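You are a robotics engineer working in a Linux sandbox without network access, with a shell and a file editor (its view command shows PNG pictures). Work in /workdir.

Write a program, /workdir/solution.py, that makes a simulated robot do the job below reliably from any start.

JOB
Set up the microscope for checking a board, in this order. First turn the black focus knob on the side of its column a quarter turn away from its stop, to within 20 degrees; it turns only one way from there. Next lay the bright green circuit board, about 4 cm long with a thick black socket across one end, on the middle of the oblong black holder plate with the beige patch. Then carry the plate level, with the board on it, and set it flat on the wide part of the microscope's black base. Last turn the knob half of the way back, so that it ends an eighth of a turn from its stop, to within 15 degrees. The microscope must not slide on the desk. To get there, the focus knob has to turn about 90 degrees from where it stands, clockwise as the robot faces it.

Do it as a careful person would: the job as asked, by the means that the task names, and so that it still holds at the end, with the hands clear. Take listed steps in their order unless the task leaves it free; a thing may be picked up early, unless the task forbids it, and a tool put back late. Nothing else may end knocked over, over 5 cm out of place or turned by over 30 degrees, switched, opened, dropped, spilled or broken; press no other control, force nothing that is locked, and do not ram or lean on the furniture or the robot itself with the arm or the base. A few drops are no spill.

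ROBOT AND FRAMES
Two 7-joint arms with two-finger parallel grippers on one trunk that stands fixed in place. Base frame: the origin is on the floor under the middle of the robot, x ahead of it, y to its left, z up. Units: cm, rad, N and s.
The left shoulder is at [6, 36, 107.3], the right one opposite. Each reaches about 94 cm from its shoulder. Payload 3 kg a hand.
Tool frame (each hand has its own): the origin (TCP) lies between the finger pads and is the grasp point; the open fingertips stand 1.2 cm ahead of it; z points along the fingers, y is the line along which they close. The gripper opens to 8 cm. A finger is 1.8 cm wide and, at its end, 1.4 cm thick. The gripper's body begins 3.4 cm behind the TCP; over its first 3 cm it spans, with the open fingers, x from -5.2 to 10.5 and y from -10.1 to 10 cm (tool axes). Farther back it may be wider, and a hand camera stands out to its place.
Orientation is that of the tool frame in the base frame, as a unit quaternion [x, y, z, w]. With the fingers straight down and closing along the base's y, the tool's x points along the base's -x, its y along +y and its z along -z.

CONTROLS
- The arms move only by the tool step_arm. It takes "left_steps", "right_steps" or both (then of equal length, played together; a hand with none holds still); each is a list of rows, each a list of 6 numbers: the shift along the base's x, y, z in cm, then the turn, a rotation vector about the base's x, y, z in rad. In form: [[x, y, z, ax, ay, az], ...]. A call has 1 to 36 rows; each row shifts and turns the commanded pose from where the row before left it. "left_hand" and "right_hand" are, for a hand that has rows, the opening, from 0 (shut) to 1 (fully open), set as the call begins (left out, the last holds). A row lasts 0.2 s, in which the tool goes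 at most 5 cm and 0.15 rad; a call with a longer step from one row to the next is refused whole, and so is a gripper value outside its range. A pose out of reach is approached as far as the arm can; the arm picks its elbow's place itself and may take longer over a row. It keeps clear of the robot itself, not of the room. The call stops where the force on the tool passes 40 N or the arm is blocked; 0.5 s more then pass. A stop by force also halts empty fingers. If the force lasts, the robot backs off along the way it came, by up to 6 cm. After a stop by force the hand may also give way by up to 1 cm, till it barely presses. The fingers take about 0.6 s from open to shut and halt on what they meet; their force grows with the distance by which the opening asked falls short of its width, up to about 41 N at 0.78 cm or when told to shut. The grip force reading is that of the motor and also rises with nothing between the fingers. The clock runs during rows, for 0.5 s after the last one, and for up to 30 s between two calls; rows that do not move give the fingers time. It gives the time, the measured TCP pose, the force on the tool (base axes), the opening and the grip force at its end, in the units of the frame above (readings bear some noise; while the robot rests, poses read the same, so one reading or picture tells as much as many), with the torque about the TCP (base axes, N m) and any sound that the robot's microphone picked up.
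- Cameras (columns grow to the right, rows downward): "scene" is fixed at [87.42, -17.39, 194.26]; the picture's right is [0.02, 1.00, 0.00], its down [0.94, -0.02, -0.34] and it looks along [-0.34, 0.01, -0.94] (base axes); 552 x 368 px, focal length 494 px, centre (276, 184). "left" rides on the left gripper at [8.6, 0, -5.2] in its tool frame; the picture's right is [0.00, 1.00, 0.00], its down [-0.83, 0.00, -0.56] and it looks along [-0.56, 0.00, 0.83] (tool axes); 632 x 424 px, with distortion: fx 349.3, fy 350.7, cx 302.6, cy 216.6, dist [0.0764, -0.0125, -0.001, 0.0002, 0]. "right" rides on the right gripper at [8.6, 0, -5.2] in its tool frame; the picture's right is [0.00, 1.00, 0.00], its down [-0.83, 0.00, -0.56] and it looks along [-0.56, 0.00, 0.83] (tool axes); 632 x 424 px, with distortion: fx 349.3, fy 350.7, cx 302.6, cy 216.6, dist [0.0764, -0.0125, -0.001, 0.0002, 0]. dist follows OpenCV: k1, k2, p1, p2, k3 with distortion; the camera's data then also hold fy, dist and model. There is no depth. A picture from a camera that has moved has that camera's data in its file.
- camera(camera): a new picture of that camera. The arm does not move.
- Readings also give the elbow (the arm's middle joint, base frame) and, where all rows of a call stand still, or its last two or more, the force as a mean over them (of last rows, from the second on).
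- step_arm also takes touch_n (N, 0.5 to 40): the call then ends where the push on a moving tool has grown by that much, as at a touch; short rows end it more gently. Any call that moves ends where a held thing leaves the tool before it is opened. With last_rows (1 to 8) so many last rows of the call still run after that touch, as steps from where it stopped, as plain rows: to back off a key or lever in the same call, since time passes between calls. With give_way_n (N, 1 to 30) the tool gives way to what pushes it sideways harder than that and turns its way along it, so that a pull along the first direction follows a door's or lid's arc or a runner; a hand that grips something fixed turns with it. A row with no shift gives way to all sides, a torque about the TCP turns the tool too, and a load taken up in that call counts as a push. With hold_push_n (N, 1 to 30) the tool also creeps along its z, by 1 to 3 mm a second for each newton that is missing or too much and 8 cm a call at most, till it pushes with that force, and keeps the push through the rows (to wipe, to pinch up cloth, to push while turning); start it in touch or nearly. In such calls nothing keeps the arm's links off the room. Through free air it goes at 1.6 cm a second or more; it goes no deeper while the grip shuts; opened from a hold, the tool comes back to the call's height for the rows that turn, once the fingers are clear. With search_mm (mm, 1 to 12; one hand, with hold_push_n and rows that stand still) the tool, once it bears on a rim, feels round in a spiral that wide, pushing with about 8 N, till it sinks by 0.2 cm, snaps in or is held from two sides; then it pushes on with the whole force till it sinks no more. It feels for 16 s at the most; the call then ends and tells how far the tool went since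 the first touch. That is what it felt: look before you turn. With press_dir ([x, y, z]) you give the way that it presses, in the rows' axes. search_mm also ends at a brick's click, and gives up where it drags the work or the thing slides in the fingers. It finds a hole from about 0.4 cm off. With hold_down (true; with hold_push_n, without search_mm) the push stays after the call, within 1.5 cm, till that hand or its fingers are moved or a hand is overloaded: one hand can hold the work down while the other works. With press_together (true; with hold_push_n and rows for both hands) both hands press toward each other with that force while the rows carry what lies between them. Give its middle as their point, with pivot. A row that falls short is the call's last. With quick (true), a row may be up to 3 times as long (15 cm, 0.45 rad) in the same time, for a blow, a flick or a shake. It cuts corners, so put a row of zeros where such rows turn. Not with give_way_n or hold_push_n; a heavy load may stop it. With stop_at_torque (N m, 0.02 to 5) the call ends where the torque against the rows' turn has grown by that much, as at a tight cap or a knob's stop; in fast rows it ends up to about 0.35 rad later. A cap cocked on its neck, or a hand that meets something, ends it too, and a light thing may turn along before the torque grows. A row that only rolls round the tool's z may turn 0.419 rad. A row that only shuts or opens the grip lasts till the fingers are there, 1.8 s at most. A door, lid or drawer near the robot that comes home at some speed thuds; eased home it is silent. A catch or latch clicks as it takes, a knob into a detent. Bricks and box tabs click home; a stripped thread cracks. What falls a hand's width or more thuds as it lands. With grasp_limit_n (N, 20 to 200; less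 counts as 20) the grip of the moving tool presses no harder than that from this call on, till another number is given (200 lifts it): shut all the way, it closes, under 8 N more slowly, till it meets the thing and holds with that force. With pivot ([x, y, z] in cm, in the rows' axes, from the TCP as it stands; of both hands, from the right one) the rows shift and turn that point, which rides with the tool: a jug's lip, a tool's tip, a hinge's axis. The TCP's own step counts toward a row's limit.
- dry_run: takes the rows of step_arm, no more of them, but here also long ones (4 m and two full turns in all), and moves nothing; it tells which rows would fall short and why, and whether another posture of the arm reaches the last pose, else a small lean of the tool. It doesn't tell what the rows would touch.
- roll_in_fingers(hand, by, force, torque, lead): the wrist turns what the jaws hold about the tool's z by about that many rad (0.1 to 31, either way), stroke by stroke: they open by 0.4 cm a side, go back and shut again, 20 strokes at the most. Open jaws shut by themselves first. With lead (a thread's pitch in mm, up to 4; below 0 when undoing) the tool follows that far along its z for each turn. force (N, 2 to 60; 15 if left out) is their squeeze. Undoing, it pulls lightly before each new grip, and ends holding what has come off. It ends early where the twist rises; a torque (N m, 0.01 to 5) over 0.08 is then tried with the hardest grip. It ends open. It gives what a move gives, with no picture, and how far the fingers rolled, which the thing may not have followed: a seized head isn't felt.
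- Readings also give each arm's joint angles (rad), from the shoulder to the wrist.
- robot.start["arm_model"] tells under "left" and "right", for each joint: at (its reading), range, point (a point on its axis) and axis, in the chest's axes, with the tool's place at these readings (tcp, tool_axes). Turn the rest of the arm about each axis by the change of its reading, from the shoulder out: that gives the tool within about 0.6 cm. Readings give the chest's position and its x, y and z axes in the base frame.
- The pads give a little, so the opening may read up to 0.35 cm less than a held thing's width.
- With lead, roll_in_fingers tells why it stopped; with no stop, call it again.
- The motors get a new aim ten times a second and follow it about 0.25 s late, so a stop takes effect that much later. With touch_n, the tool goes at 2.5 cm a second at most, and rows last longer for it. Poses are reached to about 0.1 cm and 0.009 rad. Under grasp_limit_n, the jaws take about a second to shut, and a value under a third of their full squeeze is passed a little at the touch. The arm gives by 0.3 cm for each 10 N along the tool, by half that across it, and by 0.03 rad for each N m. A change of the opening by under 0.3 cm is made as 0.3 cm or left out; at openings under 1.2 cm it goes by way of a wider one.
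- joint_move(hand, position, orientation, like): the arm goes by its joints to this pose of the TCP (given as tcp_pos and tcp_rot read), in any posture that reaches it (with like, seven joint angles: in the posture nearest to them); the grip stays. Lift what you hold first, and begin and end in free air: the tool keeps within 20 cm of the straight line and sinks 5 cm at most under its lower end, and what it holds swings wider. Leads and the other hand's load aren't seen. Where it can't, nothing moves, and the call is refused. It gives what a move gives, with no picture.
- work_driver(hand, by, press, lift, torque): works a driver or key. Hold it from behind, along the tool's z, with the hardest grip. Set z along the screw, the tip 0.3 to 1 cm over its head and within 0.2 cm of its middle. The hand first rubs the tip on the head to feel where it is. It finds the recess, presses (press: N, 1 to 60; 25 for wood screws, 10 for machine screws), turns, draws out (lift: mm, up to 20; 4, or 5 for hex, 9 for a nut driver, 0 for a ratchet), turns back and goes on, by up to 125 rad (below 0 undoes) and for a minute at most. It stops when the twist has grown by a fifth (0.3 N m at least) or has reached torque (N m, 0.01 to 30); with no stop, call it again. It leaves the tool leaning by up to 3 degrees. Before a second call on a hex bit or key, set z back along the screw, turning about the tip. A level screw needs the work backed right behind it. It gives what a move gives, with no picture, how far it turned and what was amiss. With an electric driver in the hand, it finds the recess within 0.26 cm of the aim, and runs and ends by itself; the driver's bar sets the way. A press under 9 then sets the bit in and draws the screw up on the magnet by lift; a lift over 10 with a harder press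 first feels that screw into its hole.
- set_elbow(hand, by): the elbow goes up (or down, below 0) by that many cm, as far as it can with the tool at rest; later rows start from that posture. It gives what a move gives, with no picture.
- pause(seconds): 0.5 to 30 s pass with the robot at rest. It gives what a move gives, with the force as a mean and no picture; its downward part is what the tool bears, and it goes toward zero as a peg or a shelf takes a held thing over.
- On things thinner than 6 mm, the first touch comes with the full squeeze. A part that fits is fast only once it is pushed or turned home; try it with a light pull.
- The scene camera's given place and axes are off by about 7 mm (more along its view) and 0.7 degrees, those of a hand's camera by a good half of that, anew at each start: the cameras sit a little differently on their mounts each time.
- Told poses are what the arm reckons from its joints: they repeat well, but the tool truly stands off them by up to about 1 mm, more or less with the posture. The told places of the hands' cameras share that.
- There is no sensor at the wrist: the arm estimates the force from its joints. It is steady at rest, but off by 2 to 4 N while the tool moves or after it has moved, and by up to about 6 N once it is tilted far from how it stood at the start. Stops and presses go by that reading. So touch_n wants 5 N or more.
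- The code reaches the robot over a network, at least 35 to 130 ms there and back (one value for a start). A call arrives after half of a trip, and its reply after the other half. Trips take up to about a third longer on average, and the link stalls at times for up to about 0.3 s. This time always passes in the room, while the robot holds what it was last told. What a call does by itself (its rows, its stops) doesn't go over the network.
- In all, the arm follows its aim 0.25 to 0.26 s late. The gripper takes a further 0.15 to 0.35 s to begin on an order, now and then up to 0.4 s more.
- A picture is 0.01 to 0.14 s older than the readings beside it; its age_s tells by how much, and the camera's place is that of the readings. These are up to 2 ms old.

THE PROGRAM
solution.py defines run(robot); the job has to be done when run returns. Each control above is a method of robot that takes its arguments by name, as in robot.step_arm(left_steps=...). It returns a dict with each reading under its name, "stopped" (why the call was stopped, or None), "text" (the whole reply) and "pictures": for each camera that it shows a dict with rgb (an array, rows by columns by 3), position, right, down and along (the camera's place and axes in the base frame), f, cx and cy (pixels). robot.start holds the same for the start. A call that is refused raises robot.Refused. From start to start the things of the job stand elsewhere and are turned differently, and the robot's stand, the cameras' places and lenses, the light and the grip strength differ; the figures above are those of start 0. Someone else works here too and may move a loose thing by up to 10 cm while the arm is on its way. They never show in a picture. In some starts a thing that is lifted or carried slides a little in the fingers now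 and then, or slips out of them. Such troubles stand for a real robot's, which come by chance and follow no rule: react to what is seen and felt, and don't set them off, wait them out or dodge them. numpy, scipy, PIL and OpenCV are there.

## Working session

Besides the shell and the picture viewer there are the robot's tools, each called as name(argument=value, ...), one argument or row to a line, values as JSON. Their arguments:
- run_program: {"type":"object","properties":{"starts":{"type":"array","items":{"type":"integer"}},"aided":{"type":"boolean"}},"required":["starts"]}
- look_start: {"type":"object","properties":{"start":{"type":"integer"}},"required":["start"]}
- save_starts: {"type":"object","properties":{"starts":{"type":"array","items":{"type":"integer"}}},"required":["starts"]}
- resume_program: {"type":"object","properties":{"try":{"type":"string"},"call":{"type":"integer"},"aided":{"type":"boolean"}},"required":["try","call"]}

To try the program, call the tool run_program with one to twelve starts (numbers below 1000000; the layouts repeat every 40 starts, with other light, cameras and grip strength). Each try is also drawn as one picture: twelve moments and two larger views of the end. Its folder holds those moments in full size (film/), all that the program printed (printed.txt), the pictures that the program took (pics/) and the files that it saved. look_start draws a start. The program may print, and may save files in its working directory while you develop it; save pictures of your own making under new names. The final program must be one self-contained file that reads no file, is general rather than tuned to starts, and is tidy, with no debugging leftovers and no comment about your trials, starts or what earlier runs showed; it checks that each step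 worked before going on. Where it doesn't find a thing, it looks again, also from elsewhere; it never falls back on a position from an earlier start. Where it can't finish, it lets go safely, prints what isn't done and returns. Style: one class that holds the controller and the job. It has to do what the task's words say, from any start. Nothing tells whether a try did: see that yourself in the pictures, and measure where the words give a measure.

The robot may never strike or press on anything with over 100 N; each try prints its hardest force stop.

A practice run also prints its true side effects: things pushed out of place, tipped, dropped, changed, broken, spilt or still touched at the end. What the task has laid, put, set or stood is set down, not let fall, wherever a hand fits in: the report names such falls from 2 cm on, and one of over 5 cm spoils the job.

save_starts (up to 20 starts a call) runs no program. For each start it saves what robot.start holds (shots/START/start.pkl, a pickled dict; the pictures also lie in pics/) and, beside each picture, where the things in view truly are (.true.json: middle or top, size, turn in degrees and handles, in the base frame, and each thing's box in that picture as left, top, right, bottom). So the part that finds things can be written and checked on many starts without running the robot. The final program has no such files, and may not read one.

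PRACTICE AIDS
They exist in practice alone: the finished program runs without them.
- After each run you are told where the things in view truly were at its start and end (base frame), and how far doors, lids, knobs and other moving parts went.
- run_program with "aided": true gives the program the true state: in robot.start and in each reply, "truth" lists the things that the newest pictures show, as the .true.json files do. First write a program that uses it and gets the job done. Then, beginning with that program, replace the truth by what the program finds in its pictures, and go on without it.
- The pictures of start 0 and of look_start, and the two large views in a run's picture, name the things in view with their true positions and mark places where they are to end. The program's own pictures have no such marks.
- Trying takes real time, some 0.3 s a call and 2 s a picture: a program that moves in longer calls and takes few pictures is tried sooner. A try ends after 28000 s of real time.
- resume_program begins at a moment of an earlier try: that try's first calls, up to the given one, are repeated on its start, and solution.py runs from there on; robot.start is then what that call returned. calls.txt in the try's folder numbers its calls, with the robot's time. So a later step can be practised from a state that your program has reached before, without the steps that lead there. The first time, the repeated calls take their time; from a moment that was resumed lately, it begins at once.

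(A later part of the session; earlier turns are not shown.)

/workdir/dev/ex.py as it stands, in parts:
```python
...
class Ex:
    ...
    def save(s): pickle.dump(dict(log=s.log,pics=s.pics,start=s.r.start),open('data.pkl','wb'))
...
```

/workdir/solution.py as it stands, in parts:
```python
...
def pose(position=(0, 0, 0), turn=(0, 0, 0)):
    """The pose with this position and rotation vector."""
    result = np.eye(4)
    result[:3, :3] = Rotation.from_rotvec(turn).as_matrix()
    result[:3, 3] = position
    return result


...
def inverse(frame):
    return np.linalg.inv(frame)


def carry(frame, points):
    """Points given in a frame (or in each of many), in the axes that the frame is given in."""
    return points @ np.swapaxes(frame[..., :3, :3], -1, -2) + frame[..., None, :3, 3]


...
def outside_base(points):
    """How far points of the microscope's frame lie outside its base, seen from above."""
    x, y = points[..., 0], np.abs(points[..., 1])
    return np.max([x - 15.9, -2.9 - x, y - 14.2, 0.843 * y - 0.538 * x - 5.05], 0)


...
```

View /tmp/check_1031_1032.png

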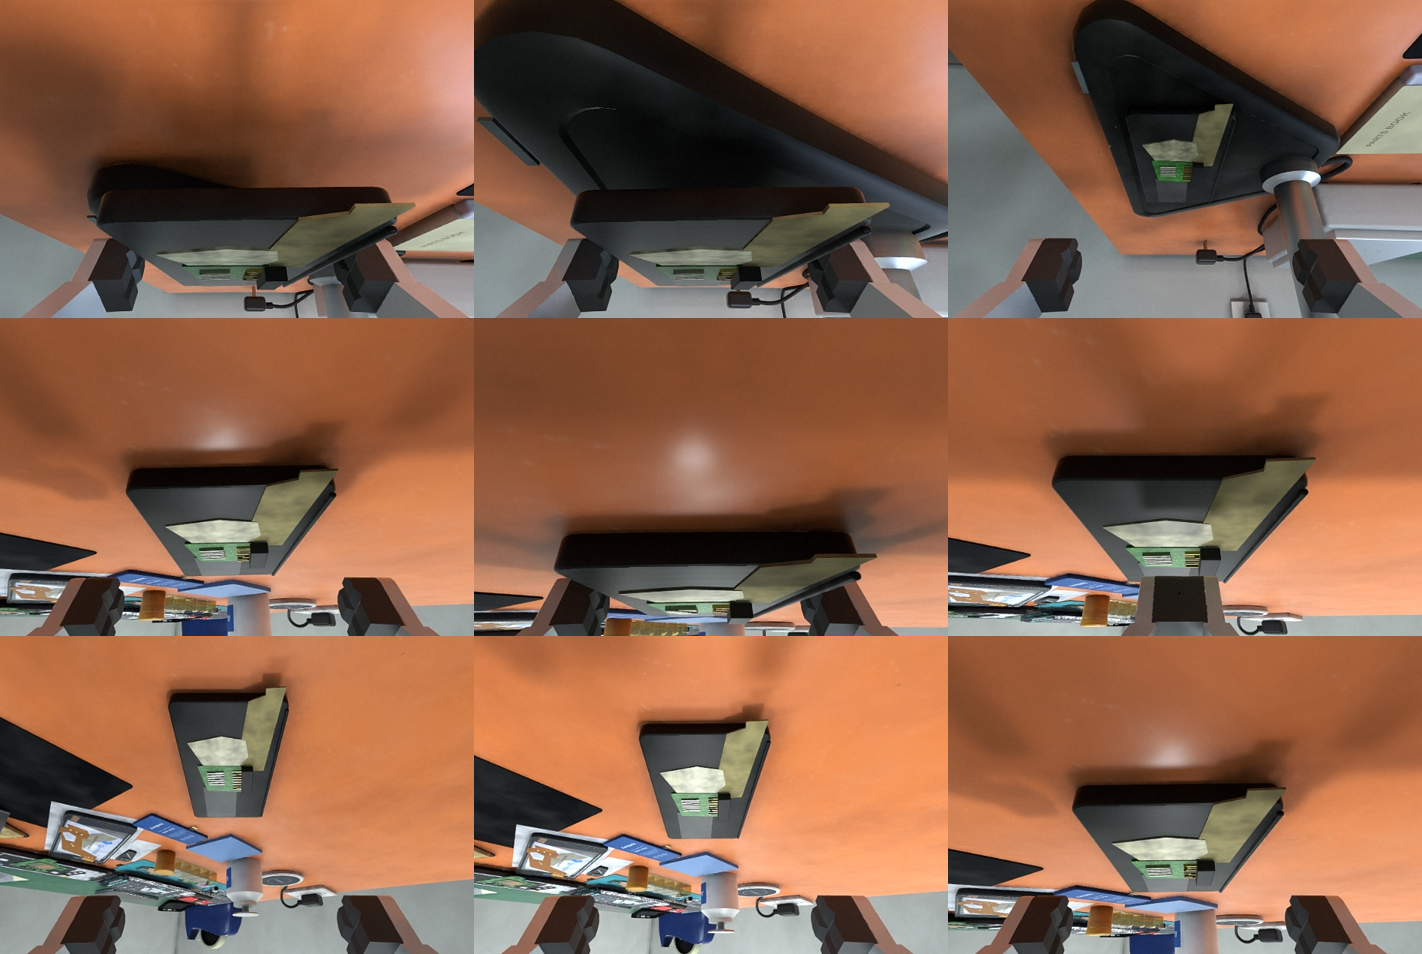

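run_program(
  starts=[2000,2001,2002,2003,2004,2005,2006,2007,2008,2009],
  aided=false,
)

```text
start 2000: the program ran to its end; ended at 368 s after 231 calls; force stops 0; side effects: none; picture: runs/029_start2000/film.png
truly, at the start (base frame, cm): focus knob middle [68.6, -49.6, 96.0], turned to -0.0 degrees (shut 0.0, open 300.0); green test board middle [76.5, 21.2, 76.3], turned 62.0 degrees; board holder top [55.8, -6.4, 76.8], turned 77.0 degrees; black board holder middle [56.2, -6.5, 76.5], turned 77.0 degrees; stereo microscope middle [64.8, -42.9, 92.6], turned 87.0 degrees; microscope light key middle [64.5, -49.4, 109.4], slid to -0.0 (shut 0.0, open 0.2); microscope head middle [64.3, -41.1, 97.2], slid to -0.0 (shut 0.0, open 5.0)
truly, at the end (base frame, cm): focus knob middle [68.6, -49.6, 96.7], turned to 43.5 degrees (shut 0.0, open 300.0); green test board middle [63.3, -39.1, 78.8], turned -94.0 degrees; board holder top [63.0, -38.8, 78.4], turned -3.0 degrees; black board holder middle [63.0, -39.2, 78.1], turned -3.0 degrees; stereo microscope middle [64.8, -42.9, 92.6], turned 87.0 degrees; microscope light key middle [64.5, -49.4, 109.4], slid to -0.0 (shut 0.0, open 0.2); microscope head middle [64.3, -41.1, 97.9], slid to 0.72 (shut 0.0, open 5.0)
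truly, parts that move: focus knob turns from 0 (shut) to 300 (open) degrees: -0 at the start, -0 to 89.5 on the way, 43.5 at the end; microscope light key slides from 0 (shut) to 2 (open) mm: -0 at the start, -0 to -0 on the way, -0 at the end; microscope head slides from 0 (shut) to 50 (open) mm: -0 at the start, -0 to 14.9 on the way, 7.2 at the end; alcohol pump dish slides from 0 (shut) to 6 (open) mm: -0 at the start, -0 to -0 on the way, -0 at the end; fifth organiser lid turns from 0 (shut) to 120 (open) degrees: -0 at the start, -0 to -0 on the way, -0 at the end; fourth organiser lid turns from 0 (shut) to 120 (open) degrees: -0 at the start, -0 to -0 on the way, -0 at the end; third organiser lid turns from 0 (shut) to 120 (open) degrees: -0 at the start, -0 to -0 on the way, -0 at the end; second organiser lid turns from 0 (shut) to 120 (open) degrees: -0 at the start, -0 to -0 on the way, -0 at the end
The microscope is set up.

start 2001: the program ran to its end; ended at 261 s after 156 calls; force stops 0; side effects: none; picture: runs/029_start2001/film.png
truly, at the start (base frame, cm): focus knob middle [80.9, -17.4, 96.0], turned to -0.0 degrees (shut 0.0, open 300.0); green test board middle [68.8, 26.5, 76.3], turned -159.0 degrees; board holder top [66.2, 14.6, 76.8], turned 149.0 degrees; black board holder middle [66.4, 14.9, 76.5], turned 149.0 degrees; stereo microscope middle [74.4, -21.5, 92.6], turned -180.0 degrees; microscope light key middle [80.9, -21.5, 109.4], slid to -0.0 (shut 0.0, open 0.2); microscope head middle [72.7, -22.1, 97.2], slid to -0.0 (shut 0.0, open 5.0)
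truly, at the end (base frame, cm): focus knob middle [80.9, -17.4, 96.7], turned to 44.1 degrees (shut 0.0, open 300.0); green test board middle [70.9, -20.0, 78.8], turned 88.0 degrees; board holder top [70.6, -20.1, 78.4], turned 89.0 degrees; black board holder middle [71.0, -20.1, 78.1], turned 89.0 degrees; stereo microscope middle [74.4, -21.5, 92.6], turned -180.0 degrees
truly, parts that move: focus knob turns from 0 (shut) to 300 (open) degrees: -0 at the start, -0 to 89.8 on the way, 44.1 at the end; microscope light key slides from 0 (shut) to 2 (open) mm: -0 at the start, -0 to -0 on the way, -0 at the end; microscope head slides from 0 (shut) to 50 (open) mm: -0 at the start, -0 to 15 on the way, 7.4 at the end; alcohol pump dish slides from 0 (shut) to 6 (open) mm: -0 at the start, -0 to -0 on the way, -0 at the end; second organiser lid turns from 0 (shut) to 120 (open) degrees: -0 at the start, -0 to -0 on the way, -0 at the end; third organiser lid turns from 0 (shut) to 120 (open) degrees: -0 at the start, -0 to -0 on the way, -0 at the end; first organiser lid turns from 0 (shut) to 120 (open) degrees: -0 at the start, -0 to -0 on the way, -0 at the end; fourth organiser lid turns from 0 (shut) to 120 (open) degrees: -0 at the start, -0 to -0 on the way, -0 at the end
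The microscope is set up.

start 2002: the program ran to its end; ended at 258 s after 156 calls; force stops 0; side effects: none; picture: runs/029_start2002/film.png
truly, at the start (base frame, cm): focus knob middle [91.6, -15.9, 96.0], turned to -0.0 degrees (shut 0.0, open 300.0); green test board middle [44.6, 14.6, 76.3], turned 109.0 degrees; board holder top [77.6, -1.6, 76.8], turned -146.0 degrees; black board holder middle [77.4, -1.3, 76.5], turned -146.0 degrees; stereo microscope middle [88.9, -23.1, 92.6], turned -143.0 degrees
truly, at the end (base frame, cm): focus knob middle [91.6, -15.9, 96.7], turned to 44.2 degrees (shut 0.0, open 300.0); green test board middle [85.8, -24.7, 78.8], turned 127.0 degrees; board holder top [85.6, -24.9, 78.4], turned 128.0 degrees; black board holder middle [85.9, -24.6, 78.1], turned 128.0 degrees; stereo microscope middle [88.9, -23.1, 92.6], turned -143.0 degrees
truly, parts that move: focus knob turns from 0 (shut) to 300 (open) degrees: -0 at the start, -0 to 90.2 on the way, 44.2 at the end; microscope head slides from 0 (shut) to 50 (open) mm: -0 at the start, -0 to 15 on the way, 7.4 at the end; microscope light key slides from 0 (shut) to 2 (open) mm: -0 at the start, -0 to -0 on the way, -0 at the end; alcohol pump dish slides from 0 (shut) to 6 (open) mm: -0 at the start, -0 to -0 on the way, -0 at the end; first organiser lid turns from 0 (shut) to 120 (open) degrees: -0 at the start, -0 to -0 on the way, -0 at the end; second organiser lid turns from 0 (shut) to 120 (open) degrees: -0 at the start, -0 to -0 on the way, -0 at the end; third organiser lid turns from 0 (shut) to 120 (open) degrees: -0 at the start, -0 to -0 on the way, -0 at the end; fifth organiser lid turns from 0 (shut) to 120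 (open) degrees: -0 at the start, -0 to -0 on the way, -0 at the end
The microscope is set up.

start 2003: the program ran to its end; ended at 214 s after 126 calls; force stops 0; side effects: none; picture: runs/029_start2003/film.png
truly, at the start (base frame, cm): focus knob middle [73.6, -16.1, 96.0], turned to -0.0 degrees (shut 0.0, open 300.0); green test board middle [60.5, 23.8, 76.3], turned 177.0 degrees; board holder top [71.4, 15.1, 76.8], turned 130.0 degrees; black board holder middle [71.7, 15.3, 76.5], turned 130.0 degrees; stereo microscope middle [66.4, -18.7, 92.6], turned 167.0 degrees; microscope light key middle [72.7, -20.1, 109.4], slid to -0.0 (shut 0.0, open 0.2); microscope head middle [64.6, -18.9, 97.2], slid to -0.0 (shut 0.0, open 5.0)
truly, at the end (base frame, cm): focus knob middle [73.6, -16.1, 96.7], turned to 44.1 degrees (shut 0.0, open 300.0); green test board middle [63.0, -17.1, 78.8], turned 75.0 degrees; board holder top [62.8, -17.2, 78.4], turned 77.0 degrees; black board holder middle [63.2, -17.3, 78.1], turned 77.0 degrees; stereo microscope middle [66.4, -18.7, 92.6], turned 167.0 degrees
truly, parts that move: focus knob turns from 0 (shut) to 300 (open) degrees: -0 at the start, -0 to 89.4 on the way, 44.1 at the end; microscope light key slides from 0 (shut) to 2 (open) mm: -0 at the start, -0 to -0 on the way, -0 at the end; microscope head slides from 0 (shut) to 50 (open) mm: -0 at the start, -0 to 14.9 on the way, 7.3 at the end; first organiser lid turns from 0 (shut) to 120 (open) degrees: -0 at the start, -0 to -0 on the way, -0 at the end; second organiser lid turns from 0 (shut) to 120 (open) degrees: -0 at the start, -0 to -0 on the way, -0 at the end
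The microscope is set up.

start 2004: the program ran to its end; ended at 231 s after 130 calls; force stops 0; side effects: none; picture: runs/029_start2004/film.png
truly, at the start (base frame, cm): focus knob middle [57.1, 42.3, 96.0], turned to -0.0 degrees (shut 0.0, open 300.0); green test board middle [16.6, 64.5, 76.3], turned 74.0 degrees; board holder top [30.3, 57.3, 76.8], turned 161.0 degrees; black board holder middle [30.5, 57.6, 76.5], turned 161.0 degrees; stereo microscope middle [54.7, 35.0, 92.6], turned -140.0 degrees; microscope light key middle [59.7, 39.2, 109.4], slid to -0.0 (shut 0.0, open 0.2); microscope head middle [53.8, 33.5, 97.2], slid to -0.0 (shut 0.0, open 5.0)
truly, at the end (base frame, cm): focus knob middle [57.1, 42.3, 96.8], turned to 44.6 degrees (shut 0.0, open 300.0); green test board middle [52.4, 33.5, 78.8], turned -155.0 degrees; board holder top [52.5, 33.6, 78.4], turned -64.0 degrees; black board holder middle [52.2, 33.4, 78.1], turned -64.0 degrees; stereo microscope middle [54.7, 35.0, 92.6], turned -140.0 degrees; microscope light key middle [59.7, 39.2, 109.4], slid to -0.0 (shut 0.0, open 0.2); microscope head middle [53.8, 33.5, 97.9], slid to 0.74 (shut 0.0, open 5.0)
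truly, parts that move: focus knob turns from 0 (shut) to 300 (open) degrees: -0 at the start, -0 to 89.6 on the way, 44.6 at the end; microscope light key slides from 0 (shut) to 2 (open) mm: -0 at the start, -0 to -0 on the way, -0 at the end; microscope head slides from 0 (shut) to 50 (open) mm: -0 at the start, -0 to 14.9 on the way, 7.4 at the end; first organiser lid turns from 0 (shut) to 120 (open) degrees: -0 at the start, -0 to -0 on the way, -0 at the end; second organiser lid turns from 0 (shut) to 120 (open) degrees: -0 at the start, -0 to -0 on the way, -0 at the end; heating plate knob turns from 0 (shut) to 90 (open) degrees: 0 at the start, 0 to 0 on the way, 0 at the end
The microscope is set up.

start 2005: the program ran to its end; ended at 239 s after 143 calls; force stops 0; side effects: none; picture: runs/029_start2005/film.png
truly, at the start (base frame, cm): focus knob middle [59.7, -24.6, 96.0], turned to -0.0 degrees (shut 0.0, open 300.0); green test board middle [59.7, 46.3, 76.3], turned -48.0 degrees; board holder top [69.4, 12.4, 76.8], turned -52.0 degrees; black board holder middle [69.1, 12.1, 76.5], turned -52.0 degrees; stereo microscope middle [66.1, -20.4, 92.6], turned 1.0 degrees; microscope light key middle [59.6, -20.5, 109.4], slid to -0.0 (shut 0.0, open 0.2); microscope head middle [67.8, -19.8, 97.2], slid to -0.0 (shut 0.0, open 5.0)
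truly, at the end (base frame, cm): focus knob middle [59.7, -24.6, 96.8], turned to 44.8 degrees (shut 0.0, open 300.0); green test board middle [69.8, -18.5, 78.8], turned -90.0 degrees; board holder top [69.9, -18.5, 78.4], turned -90.0 degrees; black board holder middle [69.5, -18.5, 78.1], turned -90.0 degrees; stereo microscope middle [66.1, -20.4, 92.6], turned 1.0 degrees; microscope light key middle [59.6, -20.5, 109.4], slid to -0.0 (shut 0.0, open 0.2)
truly, parts that move: focus knob turns from 0 (shut) to 300 (open) degrees: -0 at the start, -0 to 89.6 on the way, 44.8 at the end; microscope light key slides from 0 (shut) to 2 (open) mm: -0 at the start, -0 to -0 on the way, -0 at the end; microscope head slides from 0 (shut) to 50 (open) mm: -0 at the start, -0 to 14.9 on the way, 7.5 at the end; heating plate knob turns from 0 (shut) to 90 (open) degrees: 0 at the start, 0 to 0 on the way, 0 at the end; alcohol pump dish slides from 0 (shut) to 6 (open) mm: -0 at the start, -0 to -0 on the way, -0 at the end; fifth organiser lid turns from 0 (shut) to 120 (open) degrees: -0 at the start, -0 to -0 on the way, -0 at the end; fourth organiser lid turns from 0 (shut) to 120 (open) degrees: -0 at the start, -0 to -0 on the way, -0 at the end; third organiser lid turns from 0 (shut) to 120 (open) degrees: -0 at the start, -0 to -0 on the way, -0 at the end
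The circuit board has slipped out of the fingers.
The microscope is set up.

start 2006: the program ran to its end; ended at 232 s after 133 calls; force stops 0; side effects: none; picture: runs/029_start2006/film.png
truly, at the start (base frame, cm): focus knob middle [55.9, -17.4, 96.0], turned to -0.0 degrees (shut 0.0, open 300.0); green test board middle [35.4, 23.3, 76.3], turned -156.0 degrees; board holder top [42.8, 0.4, 76.8], turned 179.0 degrees; black board holder middle [42.8, 0.8, 76.5], turned 179.0 degrees; stereo microscope middle [49.4, -21.6, 92.6], turned 180.0 degrees; microscope light key middle [55.9, -21.5, 109.4], slid to -0.0 (shut 0.0, open 0.2); microscope head middle [47.7, -22.1, 97.2], slid to -0.0 (shut 0.0, open 5.0)
truly, at the end (base frame, cm): focus knob middle [55.9, -17.4, 96.7], turned to 42.5 degrees (shut 0.0, open 300.0); green test board middle [46.3, -21.1, 78.8], turned -91.0 degrees; board holder top [46.5, -20.9, 78.4], turned -89.0 degrees; black board holder middle [46.1, -20.9, 78.1], turned -89.0 degrees; stereo microscope middle [49.4, -21.6, 92.6], turned 180.0 degrees; microscope light key middle [55.9, -21.5, 109.4], slid to -0.0 (shut 0.0, open 0.2); microscope head middle [47.7, -22.1, 97.9], slid to 0.71 (shut 0.0, open 5.0)
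truly, parts that move: focus knob turns from 0 (shut) to 300 (open) degrees: -0 at the start, -0 to 88.4 on the way, 42.5 at the end; microscope light key slides from 0 (shut) to 2 (open) mm: -0 at the start, -0 to -0 on the way, -0 at the end; microscope head slides from 0 (shut) to 50 (open) mm: -0 at the start, -0 to 14.7 on the way, 7.1 at the end; first organiser lid turns from 0 (shut) to 120 (open) degrees: -0 at the start, -0 to -0 on the way, -0 at the end
The microscope is set up.

start 2007: the program ran to its end; ended at 234 s after 138 calls; force stops 0; side effects: none; picture: runs/029_start2007/film.png
truly, at the start (base frame, cm): focus knob middle [54.1, 31.8, 96.0], turned to -0.0 degrees (shut 0.0, open 300.0); green test board middle [26.5, 73.5, 76.3], turned -57.0 degrees; board holder top [37.4, 61.6, 76.8], turned 78.0 degrees; black board holder middle [37.8, 61.5, 76.5], turned 78.0 degrees; stereo microscope middle [52.9, 39.4, 92.6], turned 67.0 degrees; microscope light key middle [50.4, 33.4, 109.4], slid to -0.0 (shut 0.0, open 0.2); microscope head middle [53.1, 41.2, 97.2], slid to -0.0 (shut 0.0, open 5.0)
truly, at the end (base frame, cm): focus knob middle [54.1, 31.8, 96.7], turned to 43.8 degrees (shut 0.0, open 300.0); green test board middle [52.3, 42.9, 78.8], turned 52.0 degrees; board holder top [52.1, 42.7, 78.4], turned 142.0 degrees; black board holder middle [52.4, 43.0, 78.1], turned 142.0 degrees; stereo microscope middle [52.9, 39.4, 92.6], turned 67.0 degrees; microscope light key middle [50.4, 33.4, 109.4], slid to -0.0 (shut 0.0, open 0.2); microscope head middle [53.1, 41.2, 97.9], slid to 0.73 (shut 0.0, open 5.0)
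truly, parts that move: focus knob turns from 0 (shut) to 300 (open) degrees: -0 at the start, -0 to 89.3 on the way, 43.8 at the end; microscope light key slides from 0 (shut) to 2 (open) mm: -0 at the start, -0 to -0 on the way, -0 at the end; microscope head slides from 0 (shut) to 50 (open) mm: -0 at the start, -0 to 14.9 on the way, 7.3 at the end; alcohol pump dish slides from 0 (shut) to 6 (open) mm: -0 at the start, -0 to -0 on the way, -0 at the end; first organiser lid turns from 0 (shut) to 120 (open) degrees: -0 at the start, -0 to -0 on the way, -0 at the end
The holder plate has slid by about 4 degrees in the fingers.
The microscope is set up.

start 2008: the program ran to its end; ended at 226 s after 128 calls; force stops 0; side effects: none; picture: runs/029_start2008/film.png
truly, at the start (base frame, cm): focus knob middle [58.5, 34.4, 96.0], turned to -0.0 degrees (shut 0.0, open 300.0); green test board middle [37.5, 75.7, 76.3], turned 2.0 degrees; board holder top [37.6, 59.3, 76.8], turned 70.0 degrees; black board holder middle [38.0, 59.2, 76.5], turned 70.0 degrees; stereo microscope middle [58.8, 42.0, 92.6], turned 55.0 degrees; microscope light key middle [55.1, 36.7, 109.4], slid to -0.0 (shut 0.0, open 0.2); microscope head middle [59.4, 43.8, 97.2], slid to -0.0 (shut 0.0, open 5.0)
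truly, at the end (base frame, cm): focus knob middle [58.5, 34.4, 96.7], turned to 43.5 degrees (shut 0.0, open 300.0); green test board middle [58.9, 45.7, 78.8], turned 55.0 degrees; board holder top [58.8, 45.7, 78.4], turned 145.0 degrees; black board holder middle [59.0, 46.0, 78.1], turned 145.0 degrees; stereo microscope middle [58.8, 42.0, 92.6], turned 55.0 degrees; microscope light key middle [55.1, 36.7, 109.4], slid to -0.0 (shut 0.0, open 0.2); microscope head middle [59.4, 43.8, 97.9], slid to 0.73 (shut 0.0, open 5.0)
truly, parts that move: focus knob turns from 0 (shut) to 300 (open) degrees: -0 at the start, -0 to 89.2 on the way, 43.5 at the end; microscope light key slides from 0 (shut) to 2 (open) mm: -0 at the start, -0 to -0 on the way, -0 at the end; microscope head slides from 0 (shut) to 50 (open) mm: -0 at the start, -0 to 14.9 on the way, 7.3 at the end; heating plate knob turns from 0 (shut) to 90 (open) degrees: 0 at the start, 0 to 0 on the way, 0 at the end; first organiser lid turns from 0 (shut) to 120 (open) degrees: -0 at the start, -0 to -0 on the way, -0 at the end; second organiser lid turns from 0 (shut) to 120 (open) degrees: -0 at the start, -0 to -0 on the way, -0 at the end
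The microscope is set up.

start 2009: the program ran to its end; ended at 241 s after 138 calls; force stops 0; side effects: none; picture: runs/029_start2009/film.png
truly, at the start (base frame, cm): focus knob middle [65.0, -24.0, 96.0], turned to -0.0 degrees (shut 0.0, open 300.0); green test board middle [73.3, 40.0, 76.3], turned 67.0 degrees; board holder top [68.2, 17.1, 76.8], turned 101.0 degrees; black board holder middle [68.6, 17.1, 76.5], turned 101.0 degrees; stereo microscope middle [72.3, -21.7, 92.6], turned -15.0 degrees; microscope light key middle [66.0, -20.1, 109.4], slid to -0.0 (shut 0.0, open 0.2); microscope head middle [74.1, -21.6, 97.2], slid to -0.0 (shut 0.0, open 5.0)
truly, at the end (base frame, cm): focus knob middle [65.0, -24.0, 96.7], turned to 43.1 degrees (shut 0.0, open 300.0); green test board middle [76.2, -21.3, 78.8], turned 180.0 degrees; board holder top [76.3, -21.3, 78.4], turned -89.0 degrees; black board holder middle [75.9, -21.3, 78.1], turned -89.0 degrees; stereo microscope middle [72.3, -21.7, 92.6], turned -15.0 degrees; microscope light key middle [66.0, -20.1, 109.4], slid to -0.0 (shut 0.0, open 0.2)
truly, parts that move: focus knob turns from 0 (shut) to 300 (open) degrees: -0 at the start, -0 to 88.4 on the way, 43.1 at the end; microscope light key slides from 0 (shut) to 2 (open) mm: -0 at the start, -0 to -0 on the way, -0 at the end; microscope head slides from 0 (shut) to 50 (open) mm: -0 at the start, -0 to 14.7 on the way, 7.2 at the end; alcohol pump dish slides from 0 (shut) to 6 (open) mm: -0 at the start, -0 to -0 on the way, -0 at the end; fifth organiser lid turns from 0 (shut) to 120 (open) degrees: -0 at the start, -0 to -0 on the way, -0 at the end; fourth organiser lid turns from 0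 (shut) to 120 (open) degrees: -0 at the start, -0 to -0 on the way, -0 at the end; third organiser lid turns from 0 (shut) to 120 (open) degrees: -0 at the start, -0 to -0 on the way, -0 at the end
The microscope is set up.
```

run_program(
  starts=[2020,2021,2022,2023,2024,2025,2026,2027,2028,2029],
  aided=false,
)

```text
start 2020: the program ran to its end; ended at 234 s after 135 calls; force stops 0; side effects: none; picture: runs/030_start2020/film.png
truly, at the start (base frame, cm): focus knob middle [60.4, 41.8, 96.0], turned to -0.0 degrees (shut 0.0, open 300.0); green test board middle [31.2, 55.5, 76.3], turned -28.0 degrees; board holder top [43.3, 56.7, 76.8], turned 43.0 degrees; black board holder middle [43.6, 56.4, 76.5], turned 43.0 degrees; stereo microscope middle [57.9, 34.5, 92.6], turned -142.0 degrees; microscope light key middle [62.9, 38.6, 109.4], slid to -0.0 (shut 0.0, open 0.2); microscope head middle [56.8, 33.0, 97.2], slid to -0.0 (shut 0.0, open 5.0)
truly, at the end (base frame, cm): focus knob middle [60.4, 41.8, 96.7], turned to 44.2 degrees (shut 0.0, open 300.0); green test board middle [54.8, 32.7, 78.8], turned 129.0 degrees; board holder top [54.5, 32.7, 78.4], turned 129.0 degrees; black board holder middle [54.8, 32.9, 78.1], turned 129.0 degrees; stereo microscope middle [57.9, 34.5, 92.6], turned -142.0 degrees; microscope light key middle [62.9, 38.6, 109.4], slid to -0.0 (shut 0.0, open 0.2); microscope head middle [56.8, 33.0, 97.9], slid to 0.74 (shut 0.0, open 5.0)
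truly, parts that move: focus knob turns from 0 (shut) to 300 (open) degrees: -0 at the start, -0 to 89.3 on the way, 44.2 at the end; microscope light key slides from 0 (shut) to 2 (open) mm: -0 at the start, -0 to -0 on the way, -0 at the end; microscope head slides from 0 (shut) to 50 (open) mm: -0 at the start, -0 to 14.9 on the way, 7.4 at the end; alcohol pump dish slides from 0 (shut) to 6 (open) mm: -0 at the start, -0 to -0 on the way, -0 at the end; first organiser lid turns from 0 (shut) to 120 (open) degrees: -0 at the start, -0 to -0 on the way, -0 at the end; second organiser lid turns from 0 (shut) to 120 (open) degrees: -0 at the start, -0 to -0 on the way, -0 at the end; third organiser lid turns from 0 (shut) to 120 (open) degrees: -0 at the start, -0 to -0 on the way, -0 at the end
The microscope is set up.

start 2021: the program ran to its end; ended at 222 s after 128 calls; force stops 0; side effects: none; picture: runs/030_start2021/film.png
truly, at the start (base frame, cm): focus knob middle [70.9, -22.4, 96.0], turned to -0.0 degrees (shut 0.0, open 300.0); green test board middle [50.9, 22.2, 76.3], turned 136.0 degrees; board holder top [57.3, 6.7, 76.8], turned 36.0 degrees; black board holder middle [57.5, 6.4, 76.5], turned 36.0 degrees; stereo microscope middle [64.4, -26.5, 92.6], turned -180.0 degrees; microscope light key middle [70.9, -26.5, 109.4], slid to -0.0 (shut 0.0, open 0.2); microscope head middle [62.7, -27.1, 97.2], slid to -0.0 (shut 0.0, open 5.0)
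truly, at the end (base frame, cm): focus knob middle [70.9, -22.4, 96.7], turned to 43.7 degrees (shut 0.0, open 300.0); green test board middle [61.5, -26.0, 78.8], turned -1.0 degrees; board holder top [61.4, -26.0, 78.4], turned -90.0 degrees; black board holder middle [61.0, -26.0, 78.1], turned -90.0 degrees; stereo microscope middle [64.4, -26.5, 92.6], turned -180.0 degrees; microscope head middle [62.7, -27.1, 97.9], slid to 0.73 (shut 0.0, open 5.0); microscope light key middle [70.9, -26.5, 109.4], slid to -0.0 (shut 0.0, open 0.2)
truly, parts that move: focus knob turns from 0 (shut) to 300 (open) degrees: -0 at the start, -0 to 89.3 on the way, 43.7 at the end; microscope light key slides from 0 (shut) to 2 (open) mm: -0 at the start, -0 to -0 on the way, -0 at the end; microscope head slides from 0 (shut) to 50 (open) mm: -0 at the start, -0 to 14.9 on the way, 7.3 at the end; alcohol pump dish slides from 0 (shut) to 6 (open) mm: -0 at the start, -0 to -0 on the way, -0 at the end; first organiser lid turns from 0 (shut) to 120 (open) degrees: -0 at the start, -0 to -0 on the way, -0 at the end; second organiser lid turns from 0 (shut) to 120 (open) degrees: -0 at the start, -0 to -0 on the way, -0 at the end; third organiser lid turns from 0 (shut) to 120 (open) degrees: -0 at the start, -0 to -0 on the way, -0 at the end; fourth organiser lid turns from 0 (shut) to 120 (open) degrees: -0 at the start, -0 to -0 on the way, -0 at the end
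The microscope is set up.

start 2022: the program ran to its end; ended at 237 s after 135 calls; force stops 0; side effects: none; picture: runs/030_start2022/film.png
truly, at the start (base frame, cm): focus knob middle [73.1, -18.8, 96.5], turned to -0.0 degrees (shut 0.0, open 300.0); green test board middle [65.3, 24.3, 76.3], turned 174.0 degrees; board holder top [69.9, 10.5, 76.8], turned -33.0 degrees; black board holder middle [69.7, 10.2, 76.5], turned -33.0 degrees; stereo microscope middle [74.9, -26.2, 92.9], turned -109.0 degrees; microscope light key middle [76.8, -20.6, 109.9], slid to -0.0 (shut 0.0, open 0.2); microscope head middle [74.8, -28.2, 97.4], slid to -0.0 (shut 0.0, open 5.0)
truly, at the end (base frame, cm): focus knob middle [73.1, -18.8, 97.2], turned to 44.4 degrees (shut 0.0, open 300.0); green test board middle [73.2, -28.5, 79.0], turned 160.0 degrees; board holder top [73.4, -28.3, 78.6], turned -18.0 degrees; black board holder middle [73.3, -28.7, 78.3], turned -18.0 degrees; stereo microscope middle [74.9, -26.2, 92.9], turned -109.0 degrees
truly, parts that move: focus knob turns from 0 (shut) to 300 (open) degrees: -0 at the start, -0 to 90.1 on the way, 44.4 at the end; microscope light key slides from 0 (shut) to 2 (open) mm: -0 at the start, -0 to -0 on the way, -0 at the end; microscope head slides from 0 (shut) to 50 (open) mm: -0 at the start, -0 to 15 on the way, 7.4 at the end; heating plate knob turns from 0 (shut) to 90 (open) degrees: 0 at the start, 0 to 0 on the way, 0 at the end; alcohol pump dish slides from 0 (shut) to 6 (open) mm: -0 at the start, -0 to -0 on the way, -0 at the end; first organiser lid turns from 0 (shut) to 120 (open) degrees: -0 at the start, -0 to -0 on the way, -0 at the end; second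 organiser lid turns from 0 (shut) to 120 (open) degrees: -0 at the start, -0 to -0 on the way, -0 at the end; third organiser lid turns from 0 (shut) to 120 (open) degrees: -0 at the start, -0 to -0 on the way, -0 at the end
The microscope is set up.

start 2023: the program ran to its end; ended at 305 s after 181 calls; force stops 0; side effects: none; picture: runs/030_start2023/film.png
truly, at the start (base frame, cm): focus knob middle [94.3, -8.1, 96.0], turned to -0.0 degrees (shut 0.0, open 300.0); green test board middle [52.0, 12.9, 76.3], turned 154.0 degrees; board holder top [58.7, 2.2, 76.8], turned -24.0 degrees; black board holder middle [58.5, 1.8, 76.5], turned -24.0 degrees; stereo microscope middle [92.6, -15.6, 92.6], turned -135.0 degrees
truly, at the end (base frame, cm): focus knob middle [94.3, -8.1, 96.7], turned to 43.5 degrees (shut 0.0, open 300.0); green test board middle [89.7, -16.8, 78.8], turned 136.0 degrees; board holder top [90.0, -16.9, 78.4], turned -44.0 degrees; black board holder middle [89.7, -17.2, 78.1], turned -44.0 degrees; stereo microscope middle [92.6, -15.6, 92.6], turned -135.0 degrees
truly, parts that move: focus knob turns from 0 (shut) to 300 (open) degrees: -0 at the start, -0 to 90.1 on the way, 43.5 at the end; microscope head slides from 0 (shut) to 50 (open) mm: -0 at the start, -0 to 15 on the way, 7.3 at the end; microscope light key slides from 0 (shut) to 2 (open) mm: -0 at the start, -0 to -0 on the way, -0 at the end; alcohol pump dish slides from 0 (shut) to 6 (open) mm: -0 at the start, -0 to -0 on the way, -0 at the end; first organiser lid turns from 0 (shut) to 120 (open) degrees: -0 at the start, -0 to -0 on the way, -0 at the end; second organiser lid turns from 0 (shut) to 120 (open) degrees: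 -0 at the start, -0 to -0 on the way, -0 at the end; third organiser lid turns from 0 (shut) to 120 (open) degrees: -0 at the start, -0 to -0 on the way, -0 at the end; fourth organiser lid turns from 0 (shut) to 120 (open) degrees: -0 at the start, -0 to -0 on the way, -0 at the end
The microscope is set up.

start 2024: the program ran to its end; ended at 220 s after 129 calls; force stops 0; side effects: none; picture: runs/030_start2024/film.png
truly, at the start (base frame, cm): focus knob middle [74.0, -19.9, 96.0], turned to -0.0 degrees (shut 0.0, open 300.0); green test board middle [72.5, 41.0, 76.3], turned 73.0 degrees; board holder top [65.6, 0.5, 76.8], turned 150.0 degrees; black board holder middle [65.8, 0.8, 76.5], turned 150.0 degrees; stereo microscope middle [67.1, -23.3, 92.6], turned 174.0 degrees; microscope light key middle [73.6, -24.0, 109.4], slid to -0.0 (shut 0.0, open 0.2); microscope head middle [65.4, -23.7, 97.2], slid to -0.0 (shut 0.0, open 5.0)
truly, at the end (base frame, cm): focus knob middle [74.0, -19.9, 96.8], turned to 44.6 degrees (shut 0.0, open 300.0); green test board middle [63.9, -22.3, 78.8], turned -6.0 degrees; board holder top [63.4, -22.2, 78.4], turned 84.0 degrees; black board holder middle [63.8, -22.3, 78.1], turned 84.0 degrees; stereo microscope middle [67.1, -23.3, 92.6], turned 174.0 degrees; microscope head middle [65.4, -23.7, 97.9], slid to 0.74 (shut 0.0, open 5.0)
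truly, parts that move: focus knob turns from 0 (shut) to 300 (open) degrees: -0 at the start, -0 to 89.7 on the way, 44.6 at the end; microscope light key slides from 0 (shut) to 2 (open) mm: -0 at the start, -0 to -0 on the way, -0 at the end; microscope head slides from 0 (shut) to 50 (open) mm: -0 at the start, -0 to 15 on the way, 7.4 at the end; alcohol pump dish slides from 0 (shut) to 6 (open) mm: -0 at the start, -0 to -0 on the way, -0 at the end; first organiser lid turns from 0 (shut) to 120 (open) degrees: -0 at the start, -0 to -0 on the way, -0 at the end; second organiser lid turns from 0 (shut) to 120 (open) degrees: -0 at the start, -0 to -0 on the way, -0 at the end
The microscope is set up.

start 2025: the program ran to its end; ended at 233 s after 135 calls; force stops 0; side effects: none; picture: runs/030_start2025/film.png
truly, at the start (base frame, cm): focus knob middle [70.0, -17.2, 96.0], turned to -0.0 degrees (shut 0.0, open 300.0); green test board middle [62.6, 42.2, 76.3], turned -104.0 degrees; board holder top [56.5, 16.7, 76.8], turned -95.0 degrees; black board holder middle [56.1, 16.7, 76.5], turned -95.0 degrees; stereo microscope middle [62.5, -19.1, 92.6], turned 162.0 degrees; microscope light key middle [68.7, -21.1, 109.4], slid to -0.0 (shut 0.0, open 0.2); microscope head middle [60.7, -19.1, 97.2], slid to -0.0 (shut 0.0, open 5.0)
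truly, at the end (base frame, cm): focus knob middle [70.0, -17.2, 96.7], turned to 43.5 degrees (shut 0.0, open 300.0); green test board middle [59.8, -17.7, 78.8], turned -109.0 degrees; board holder top [60.0, -17.8, 78.4], turned -108.0 degrees; black board holder middle [59.6, -17.6, 78.1], turned -108.0 degrees; stereo microscope middle [62.5, -19.1, 92.6], turned 162.0 degrees; microscope light key middle [68.7, -21.1, 109.4], slid to -0.0 (shut 0.0, open 0.2); microscope head middle [60.7, -19.1, 97.9], slid to 0.73 (shut 0.0, open 5.0)
truly, parts that move: focus knob turns from 0 (shut) to 300 (open) degrees: -0 at the start, -0 to 89.8 on the way, 43.5 at the end; microscope light key slides from 0 (shut) to 2 (open) mm: -0 at the start, -0 to -0 on the way, -0 at the end; microscope head slides from 0 (shut) to 50 (open) mm: -0 at the start, -0 to 15 on the way, 7.3 at the end; alcohol pump dish slides from 0 (shut) to 6 (open) mm: -0 at the start, -0 to -0 on the way, -0 at the end; first organiser lid turns from 0 (shut) to 120 (open) degrees: -0 at the start, -0 to -0 on the way, -0 at the end; second organiser lid turns from 0 (shut) to 120 (open) degrees: -0 at the start, -0 to -0 on the way, -0 at the end; third organiser lid turns from 0 (shut) to 120 (open) degrees: -0 at the start, -0 to -0 on the way, -0 at the end
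The microscope is set up.

start 2026: the program ran to its end; ended at 231 s after 135 calls; force stops 0; side effects: none; picture: runs/030_start2026/film.png
truly, at the start (base frame, cm): focus knob middle [47.1, -30.4, 96.0], turned to -0.0 degrees (shut 0.0, open 300.0); green test board middle [49.7, 41.3, 76.3], turned -176.0 degrees; board holder top [50.6, 8.9, 76.8], turned 148.0 degrees; black board holder middle [50.8, 9.2, 76.5], turned 148.0 degrees; stereo microscope middle [54.3, -27.7, 92.6], turned -12.0 degrees; microscope light key middle [47.9, -26.4, 109.4], slid to -0.0 (shut 0.0, open 0.2); microscope head middle [56.1, -27.5, 97.2], slid to -0.0 (shut 0.0, open 5.0); alcohol pump dish middle [73.5, 29.5, 83.8], slid to -0.0 (shut 0.0, open 0.6)
truly, at the end (base frame, cm): focus knob middle [47.1, -30.4, 96.7], turned to 43.3 degrees (shut 0.0, open 300.0); green test board middle [58.5, -26.7, 78.8], turned -103.0 degrees; board holder top [58.7, -26.5, 78.4], turned -102.0 degrees; black board holder middle [58.3, -26.4, 78.1], turned -102.0 degrees; stereo microscope middle [54.3, -27.7, 92.6], turned -12.0 degrees; microscope light key middle [47.9, -26.4, 109.4], slid to -0.0 (shut 0.0, open 0.2); microscope head middle [56.1, -27.5, 97.9], slid to 0.72 (shut 0.0, open 5.0)
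truly, parts that move: focus knob turns from 0 (shut) to 300 (open) degrees: -0 at the start, -0 to 89.5 on the way, 43.3 at the end; microscope light key slides from 0 (shut) to 2 (open) mm: -0 at the start, -0 to -0 on the way, -0 at the end; microscope head slides from 0 (shut) to 50 (open) mm: -0 at the start, -0 to 14.9 on the way, 7.2 at the end; alcohol pump dish slides from 0 (shut) to 6 (open) mm: -0 at the start, -0 to -0 on the way, -0 at the end; fifth organiser lid turns from 0 (shut) to 120 (open) degrees: -0 at the start, -0 to -0 on the way, -0 at the end; fourth organiser lid turns from 0 (shut) to 120 (open) degrees: -0 at the start, -0 to -0 on the way, -0 at the end; third organiser lid turns from 0 (shut) to 120 (open) degrees: -0 at the start, -0 to -0 on the way, -0 at the end
The holder plate has slid by about 2 degrees in the fingers.
The microscope is set up.

start 2027: the program ran to its end; ended at 226 s after 132 calls; force stops 0; side effects: none; picture: runs/030_start2027/film.png
truly, at the start (base frame, cm): focus knob middle [68.8, -10.5, 96.0], turned to -0.0 degrees (shut 0.0, open 300.0); green test board middle [55.8, 26.0, 76.3], turned -146.0 degrees; board holder top [58.3, 13.0, 76.8], turned -166.0 degrees; black board holder middle [58.2, 13.4, 76.5], turned -166.0 degrees; stereo microscope middle [63.0, -15.6, 92.6], turned -171.0 degrees; microscope light key middle [69.4, -14.5, 109.4], slid to -0.0 (shut 0.0, open 0.2); microscope head middle [61.4, -16.4, 97.2], slid to -0.0 (shut 0.0, open 5.0)
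truly, at the end (base frame, cm): focus knob middle [68.8, -10.5, 96.7], turned to 44.0 degrees (shut 0.0, open 300.0); green test board middle [59.9, -15.8, 78.8], turned -82.0 degrees; board holder top [60.1, -15.8, 78.4], turned -81.0 degrees; black board holder middle [59.7, -15.8, 78.1], turned -81.0 degrees; stereo microscope middle [63.0, -15.6, 92.6], turned -171.0 degrees; microscope head middle [61.4, -16.4, 97.9], slid to 0.73 (shut 0.0, open 5.0); microscope light key middle [69.4, -14.5, 109.4], slid to -0.0 (shut 0.0, open 0.2)
truly, parts that move: focus knob turns from 0 (shut) to 300 (open) degrees: -0 at the start, -0 to 89 on the way, 44 at the end; microscope light key slides from 0 (shut) to 2 (open) mm: -0 at the start, -0 to -0 on the way, -0 at the end; microscope head slides from 0 (shut) to 50 (open) mm: -0 at the start, -0 to 14.8 on the way, 7.3 at the end; alcohol pump dish slides from 0 (shut) to 6 (open) mm: -0 at the start, -0 to -0 on the way, -0 at the end; first organiser lid turns from 0 (shut) to 120 (open) degrees: -0 at the start, -0 to -0 on the way, -0 at the end; second organiser lid turns from 0 (shut) to 120 (open) degrees: -0 at the start, -0 to -0 on the way, -0 at the end
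The holder plate has slid by about 3 degrees in the fingers.
The microscope is set up.

start 2028: the program ran to its end; ended at 228 s after 126 calls; force stops 0; side effects: none; picture: runs/030_start2028/film.png
truly, at the start (base frame, cm): focus knob middle [60.9, -22.4, 96.0], turned to -0.0 degrees (shut 0.0, open 300.0); green test board middle [57.3, 24.0, 76.3], turned 156.0 degrees; board holder top [55.6, 11.6, 76.8], turned -60.0 degrees; black board holder middle [55.3, 11.4, 76.5], turned -60.0 degrees; stereo microscope middle [54.4, -26.5, 92.6], turned -180.0 degrees; microscope light key middle [60.9, -26.5, 109.4], slid to -0.0 (shut 0.0, open 0.2); microscope head middle [52.7, -27.1, 97.2], slid to -0.0 (shut 0.0, open 5.0); alcohol pump dish middle [68.5, 24.5, 83.8], slid to -0.0 (shut 0.0, open 0.6)
truly, at the end (base frame, cm): focus knob middle [60.9, -22.4, 96.7], turned to 43.1 degrees (shut 0.0, open 300.0); green test board middle [52.8, -26.2, 78.8], turned 165.0 degrees; board holder top [53.5, -26.3, 78.4], turned -105.0 degrees; black board holder middle [53.1, -26.2, 78.1], turned -105.0 degrees; stereo microscope middle [54.4, -26.5, 92.6], turned -180.0 degrees; microscope light key middle [60.9, -26.5, 109.4], slid to -0.0 (shut 0.0, open 0.2); microscope head middle [52.7, -27.1, 97.9], slid to 0.72 (shut 0.0, open 5.0)
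truly, parts that move: focus knob turns from 0 (shut) to 300 (open) degrees: -0 at the start, -0 to 88.7 on the way, 43.1 at the end; microscope light key slides from 0 (shut) to 2 (open) mm: -0 at the start, -0 to -0 on the way, -0 at the end; microscope head slides from 0 (shut) to 50 (open) mm: -0 at the start, -0 to 14.8 on the way, 7.2 at the end; alcohol pump dish slides from 0 (shut) to 6 (open) mm: -0 at the start, -0 to -0 on the way, -0 at the end; fifth organiser lid turns from 0 (shut) to 120 (open) degrees: -0 at the start, -0 to -0 on the way, -0 at the end; fourth organiser lid turns from 0 (shut) to 120 (open) degrees: -0 at the start, -0 to -0 on the way, -0 at the end; third organiser lid turns from 0 (shut) to 120 (open) degrees: -0 at the start, -0 to -0 on the way, -0 at the end; second organiser lid turns from 0 (shut) to 120 (open) degrees: -0 at the start, -0 to -0 on the way, -0 at the end
The holder plate has slipped out of the fingers.
The microscope is set up.

start 2029: the program ran to its end; ended at 278 s after 158 calls; force stops 0; side effects: none; picture: runs/030_start2029/film.png
truly, at the start (base frame, cm): focus knob middle [94.3, -15.2, 96.0], turned to -0.0 degrees (shut 0.0, open 300.0); green test board middle [51.3, 19.9, 76.3], turned -166.0 degrees; board holder top [64.0, 3.0, 76.8], turned 28.0 degrees; black board holder middle [64.2, 2.7, 76.5], turned 28.0 degrees; stereo microscope middle [92.6, -22.7, 92.6], turned -135.0 degrees
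truly, at the end (base frame, cm): focus knob middle [94.3, -15.2, 96.7], turned to 44.1 degrees (shut 0.0, open 300.0); green test board middle [89.5, -24.0, 78.8], turned 134.0 degrees; board holder top [89.6, -23.9, 78.4], turned -45.0 degrees; black board holder middle [89.3, -24.2, 78.1], turned -45.0 degrees; stereo microscope middle [92.6, -22.7, 92.6], turned -135.0 degrees
truly, parts that move: focus knob turns from 0 (shut) to 300 (open) degrees: -0 at the start, -0 to 89.9 on the way, 44.1 at the end; microscope head slides from 0 (shut) to 50 (open) mm: -0 at the start, -0 to 15 on the way, 7.4 at the end; microscope light key slides from 0 (shut) to 2 (open) mm: -0 at the start, -0 to -0 on the way, -0 at the end; alcohol pump dish slides from 0 (shut) to 6 (open) mm: -0 at the start, -0 to -0 on the way, -0 at the end; first organiser lid turns from 0 (shut) to 120 (open) degrees: -0 at the start, -0 to -0 on the way, -0 at the end; second organiser lid turns from 0 (shut) to 120 (open) degrees: -0 at the start, -0 to -0 on the way, -0 at the end; third organiser lid turns from 0 (shut) to 120 (open) degrees: -0 at the start, -0 to -0 on the way, -0 at the end; fifth organiser lid turns from 0 (shut) to 120 (open) degrees: -0 at the start, -0 to -0 on the way, -0 at the end
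The microscope is set up.
```

```bash
cd /workdir && for r in 028_start1030 029_start2000 030_start2028; do cmp solution.py runs/$r/solution.py && echo "same as $r"; done; grep -n "open(\|pickle\|truth\|_say\|^class \|^import\|^from" solution.py; python3 - <<'EOF'
import glob, sys
import numpy as np
from PIL import Image
sys.dont_write_bytecode = True
import solution as s
scope = s.pose([60.9, -26.5, 76], np.pi * s.Z); plate = s.pose([53.1, -26.2, 77.6], np.radians(-105) * s.Z)
local = s.inverse(scope) @ plate
print('plate in microscope frame', local[:2, 3].round(1), 'corners outside the base by', s.outside_base(s.carry(local, s.PLATE_CORNERS)).round(1))
fs = sorted(glob.glob('runs/030_start2028/pics/*.png'))[-6:-2]; print([f[-13:] for f in fs])
W = Image.new('RGB', (2 * 632, 2 * 424))
for k, f in enumerate(fs): W.paste(Image.open(f).convert('RGB'), (k % 2 * 632, k // 2 * 424))
W.save('/tmp/check_2028.png')
EOF
grep -H "slipped\|slid\|Looking\|Not done" runs/0{28,29,30}_start*/printed.txt | cut -c6-
```

```text
same as 028_start1030
same as 029_start2000
same as 030_start2028
7:from itertools import product
8:from types import SimpleNamespace
10:import cv2
11:import numpy as np
12:from scipy import ndimage
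13:from scipy.optimize import linprog
14:from scipy.spatial import ConvexHull
15:from scipy.spatial.transform import Rotation
756:class MicroscopeSetup:
plate in microscope frame [ 7.8 -0.3] corners outside the base by [-3.1 -0.9 -2.7 -1.9]
['/112_left.png', '/116_left.png', '/119_left.png', '/133_left.png']
028_start1032/printed.txt:The holder plate has slipped out of the fingers.
028_start1032/printed.txt:The holder plate has slid by about 2 degrees in the fingers.
028_start1033/printed.txt:The holder plate has slid by about 2 degrees in the fingers.
029_start2005/printed.txt:The circuit board has slipped out of the fingers.
029_start2007/printed.txt:The holder plate has slid by about 4 degrees in the fingers.
030_start2026/printed.txt:The holder plate has slid by about 2 degrees in the fingers.
030_start2027/printed.txt:The holder plate has slid by about 3 degrees in the fingers.
030_start2028/printed.txt:The holder plate has slipped out of the fingers.
```

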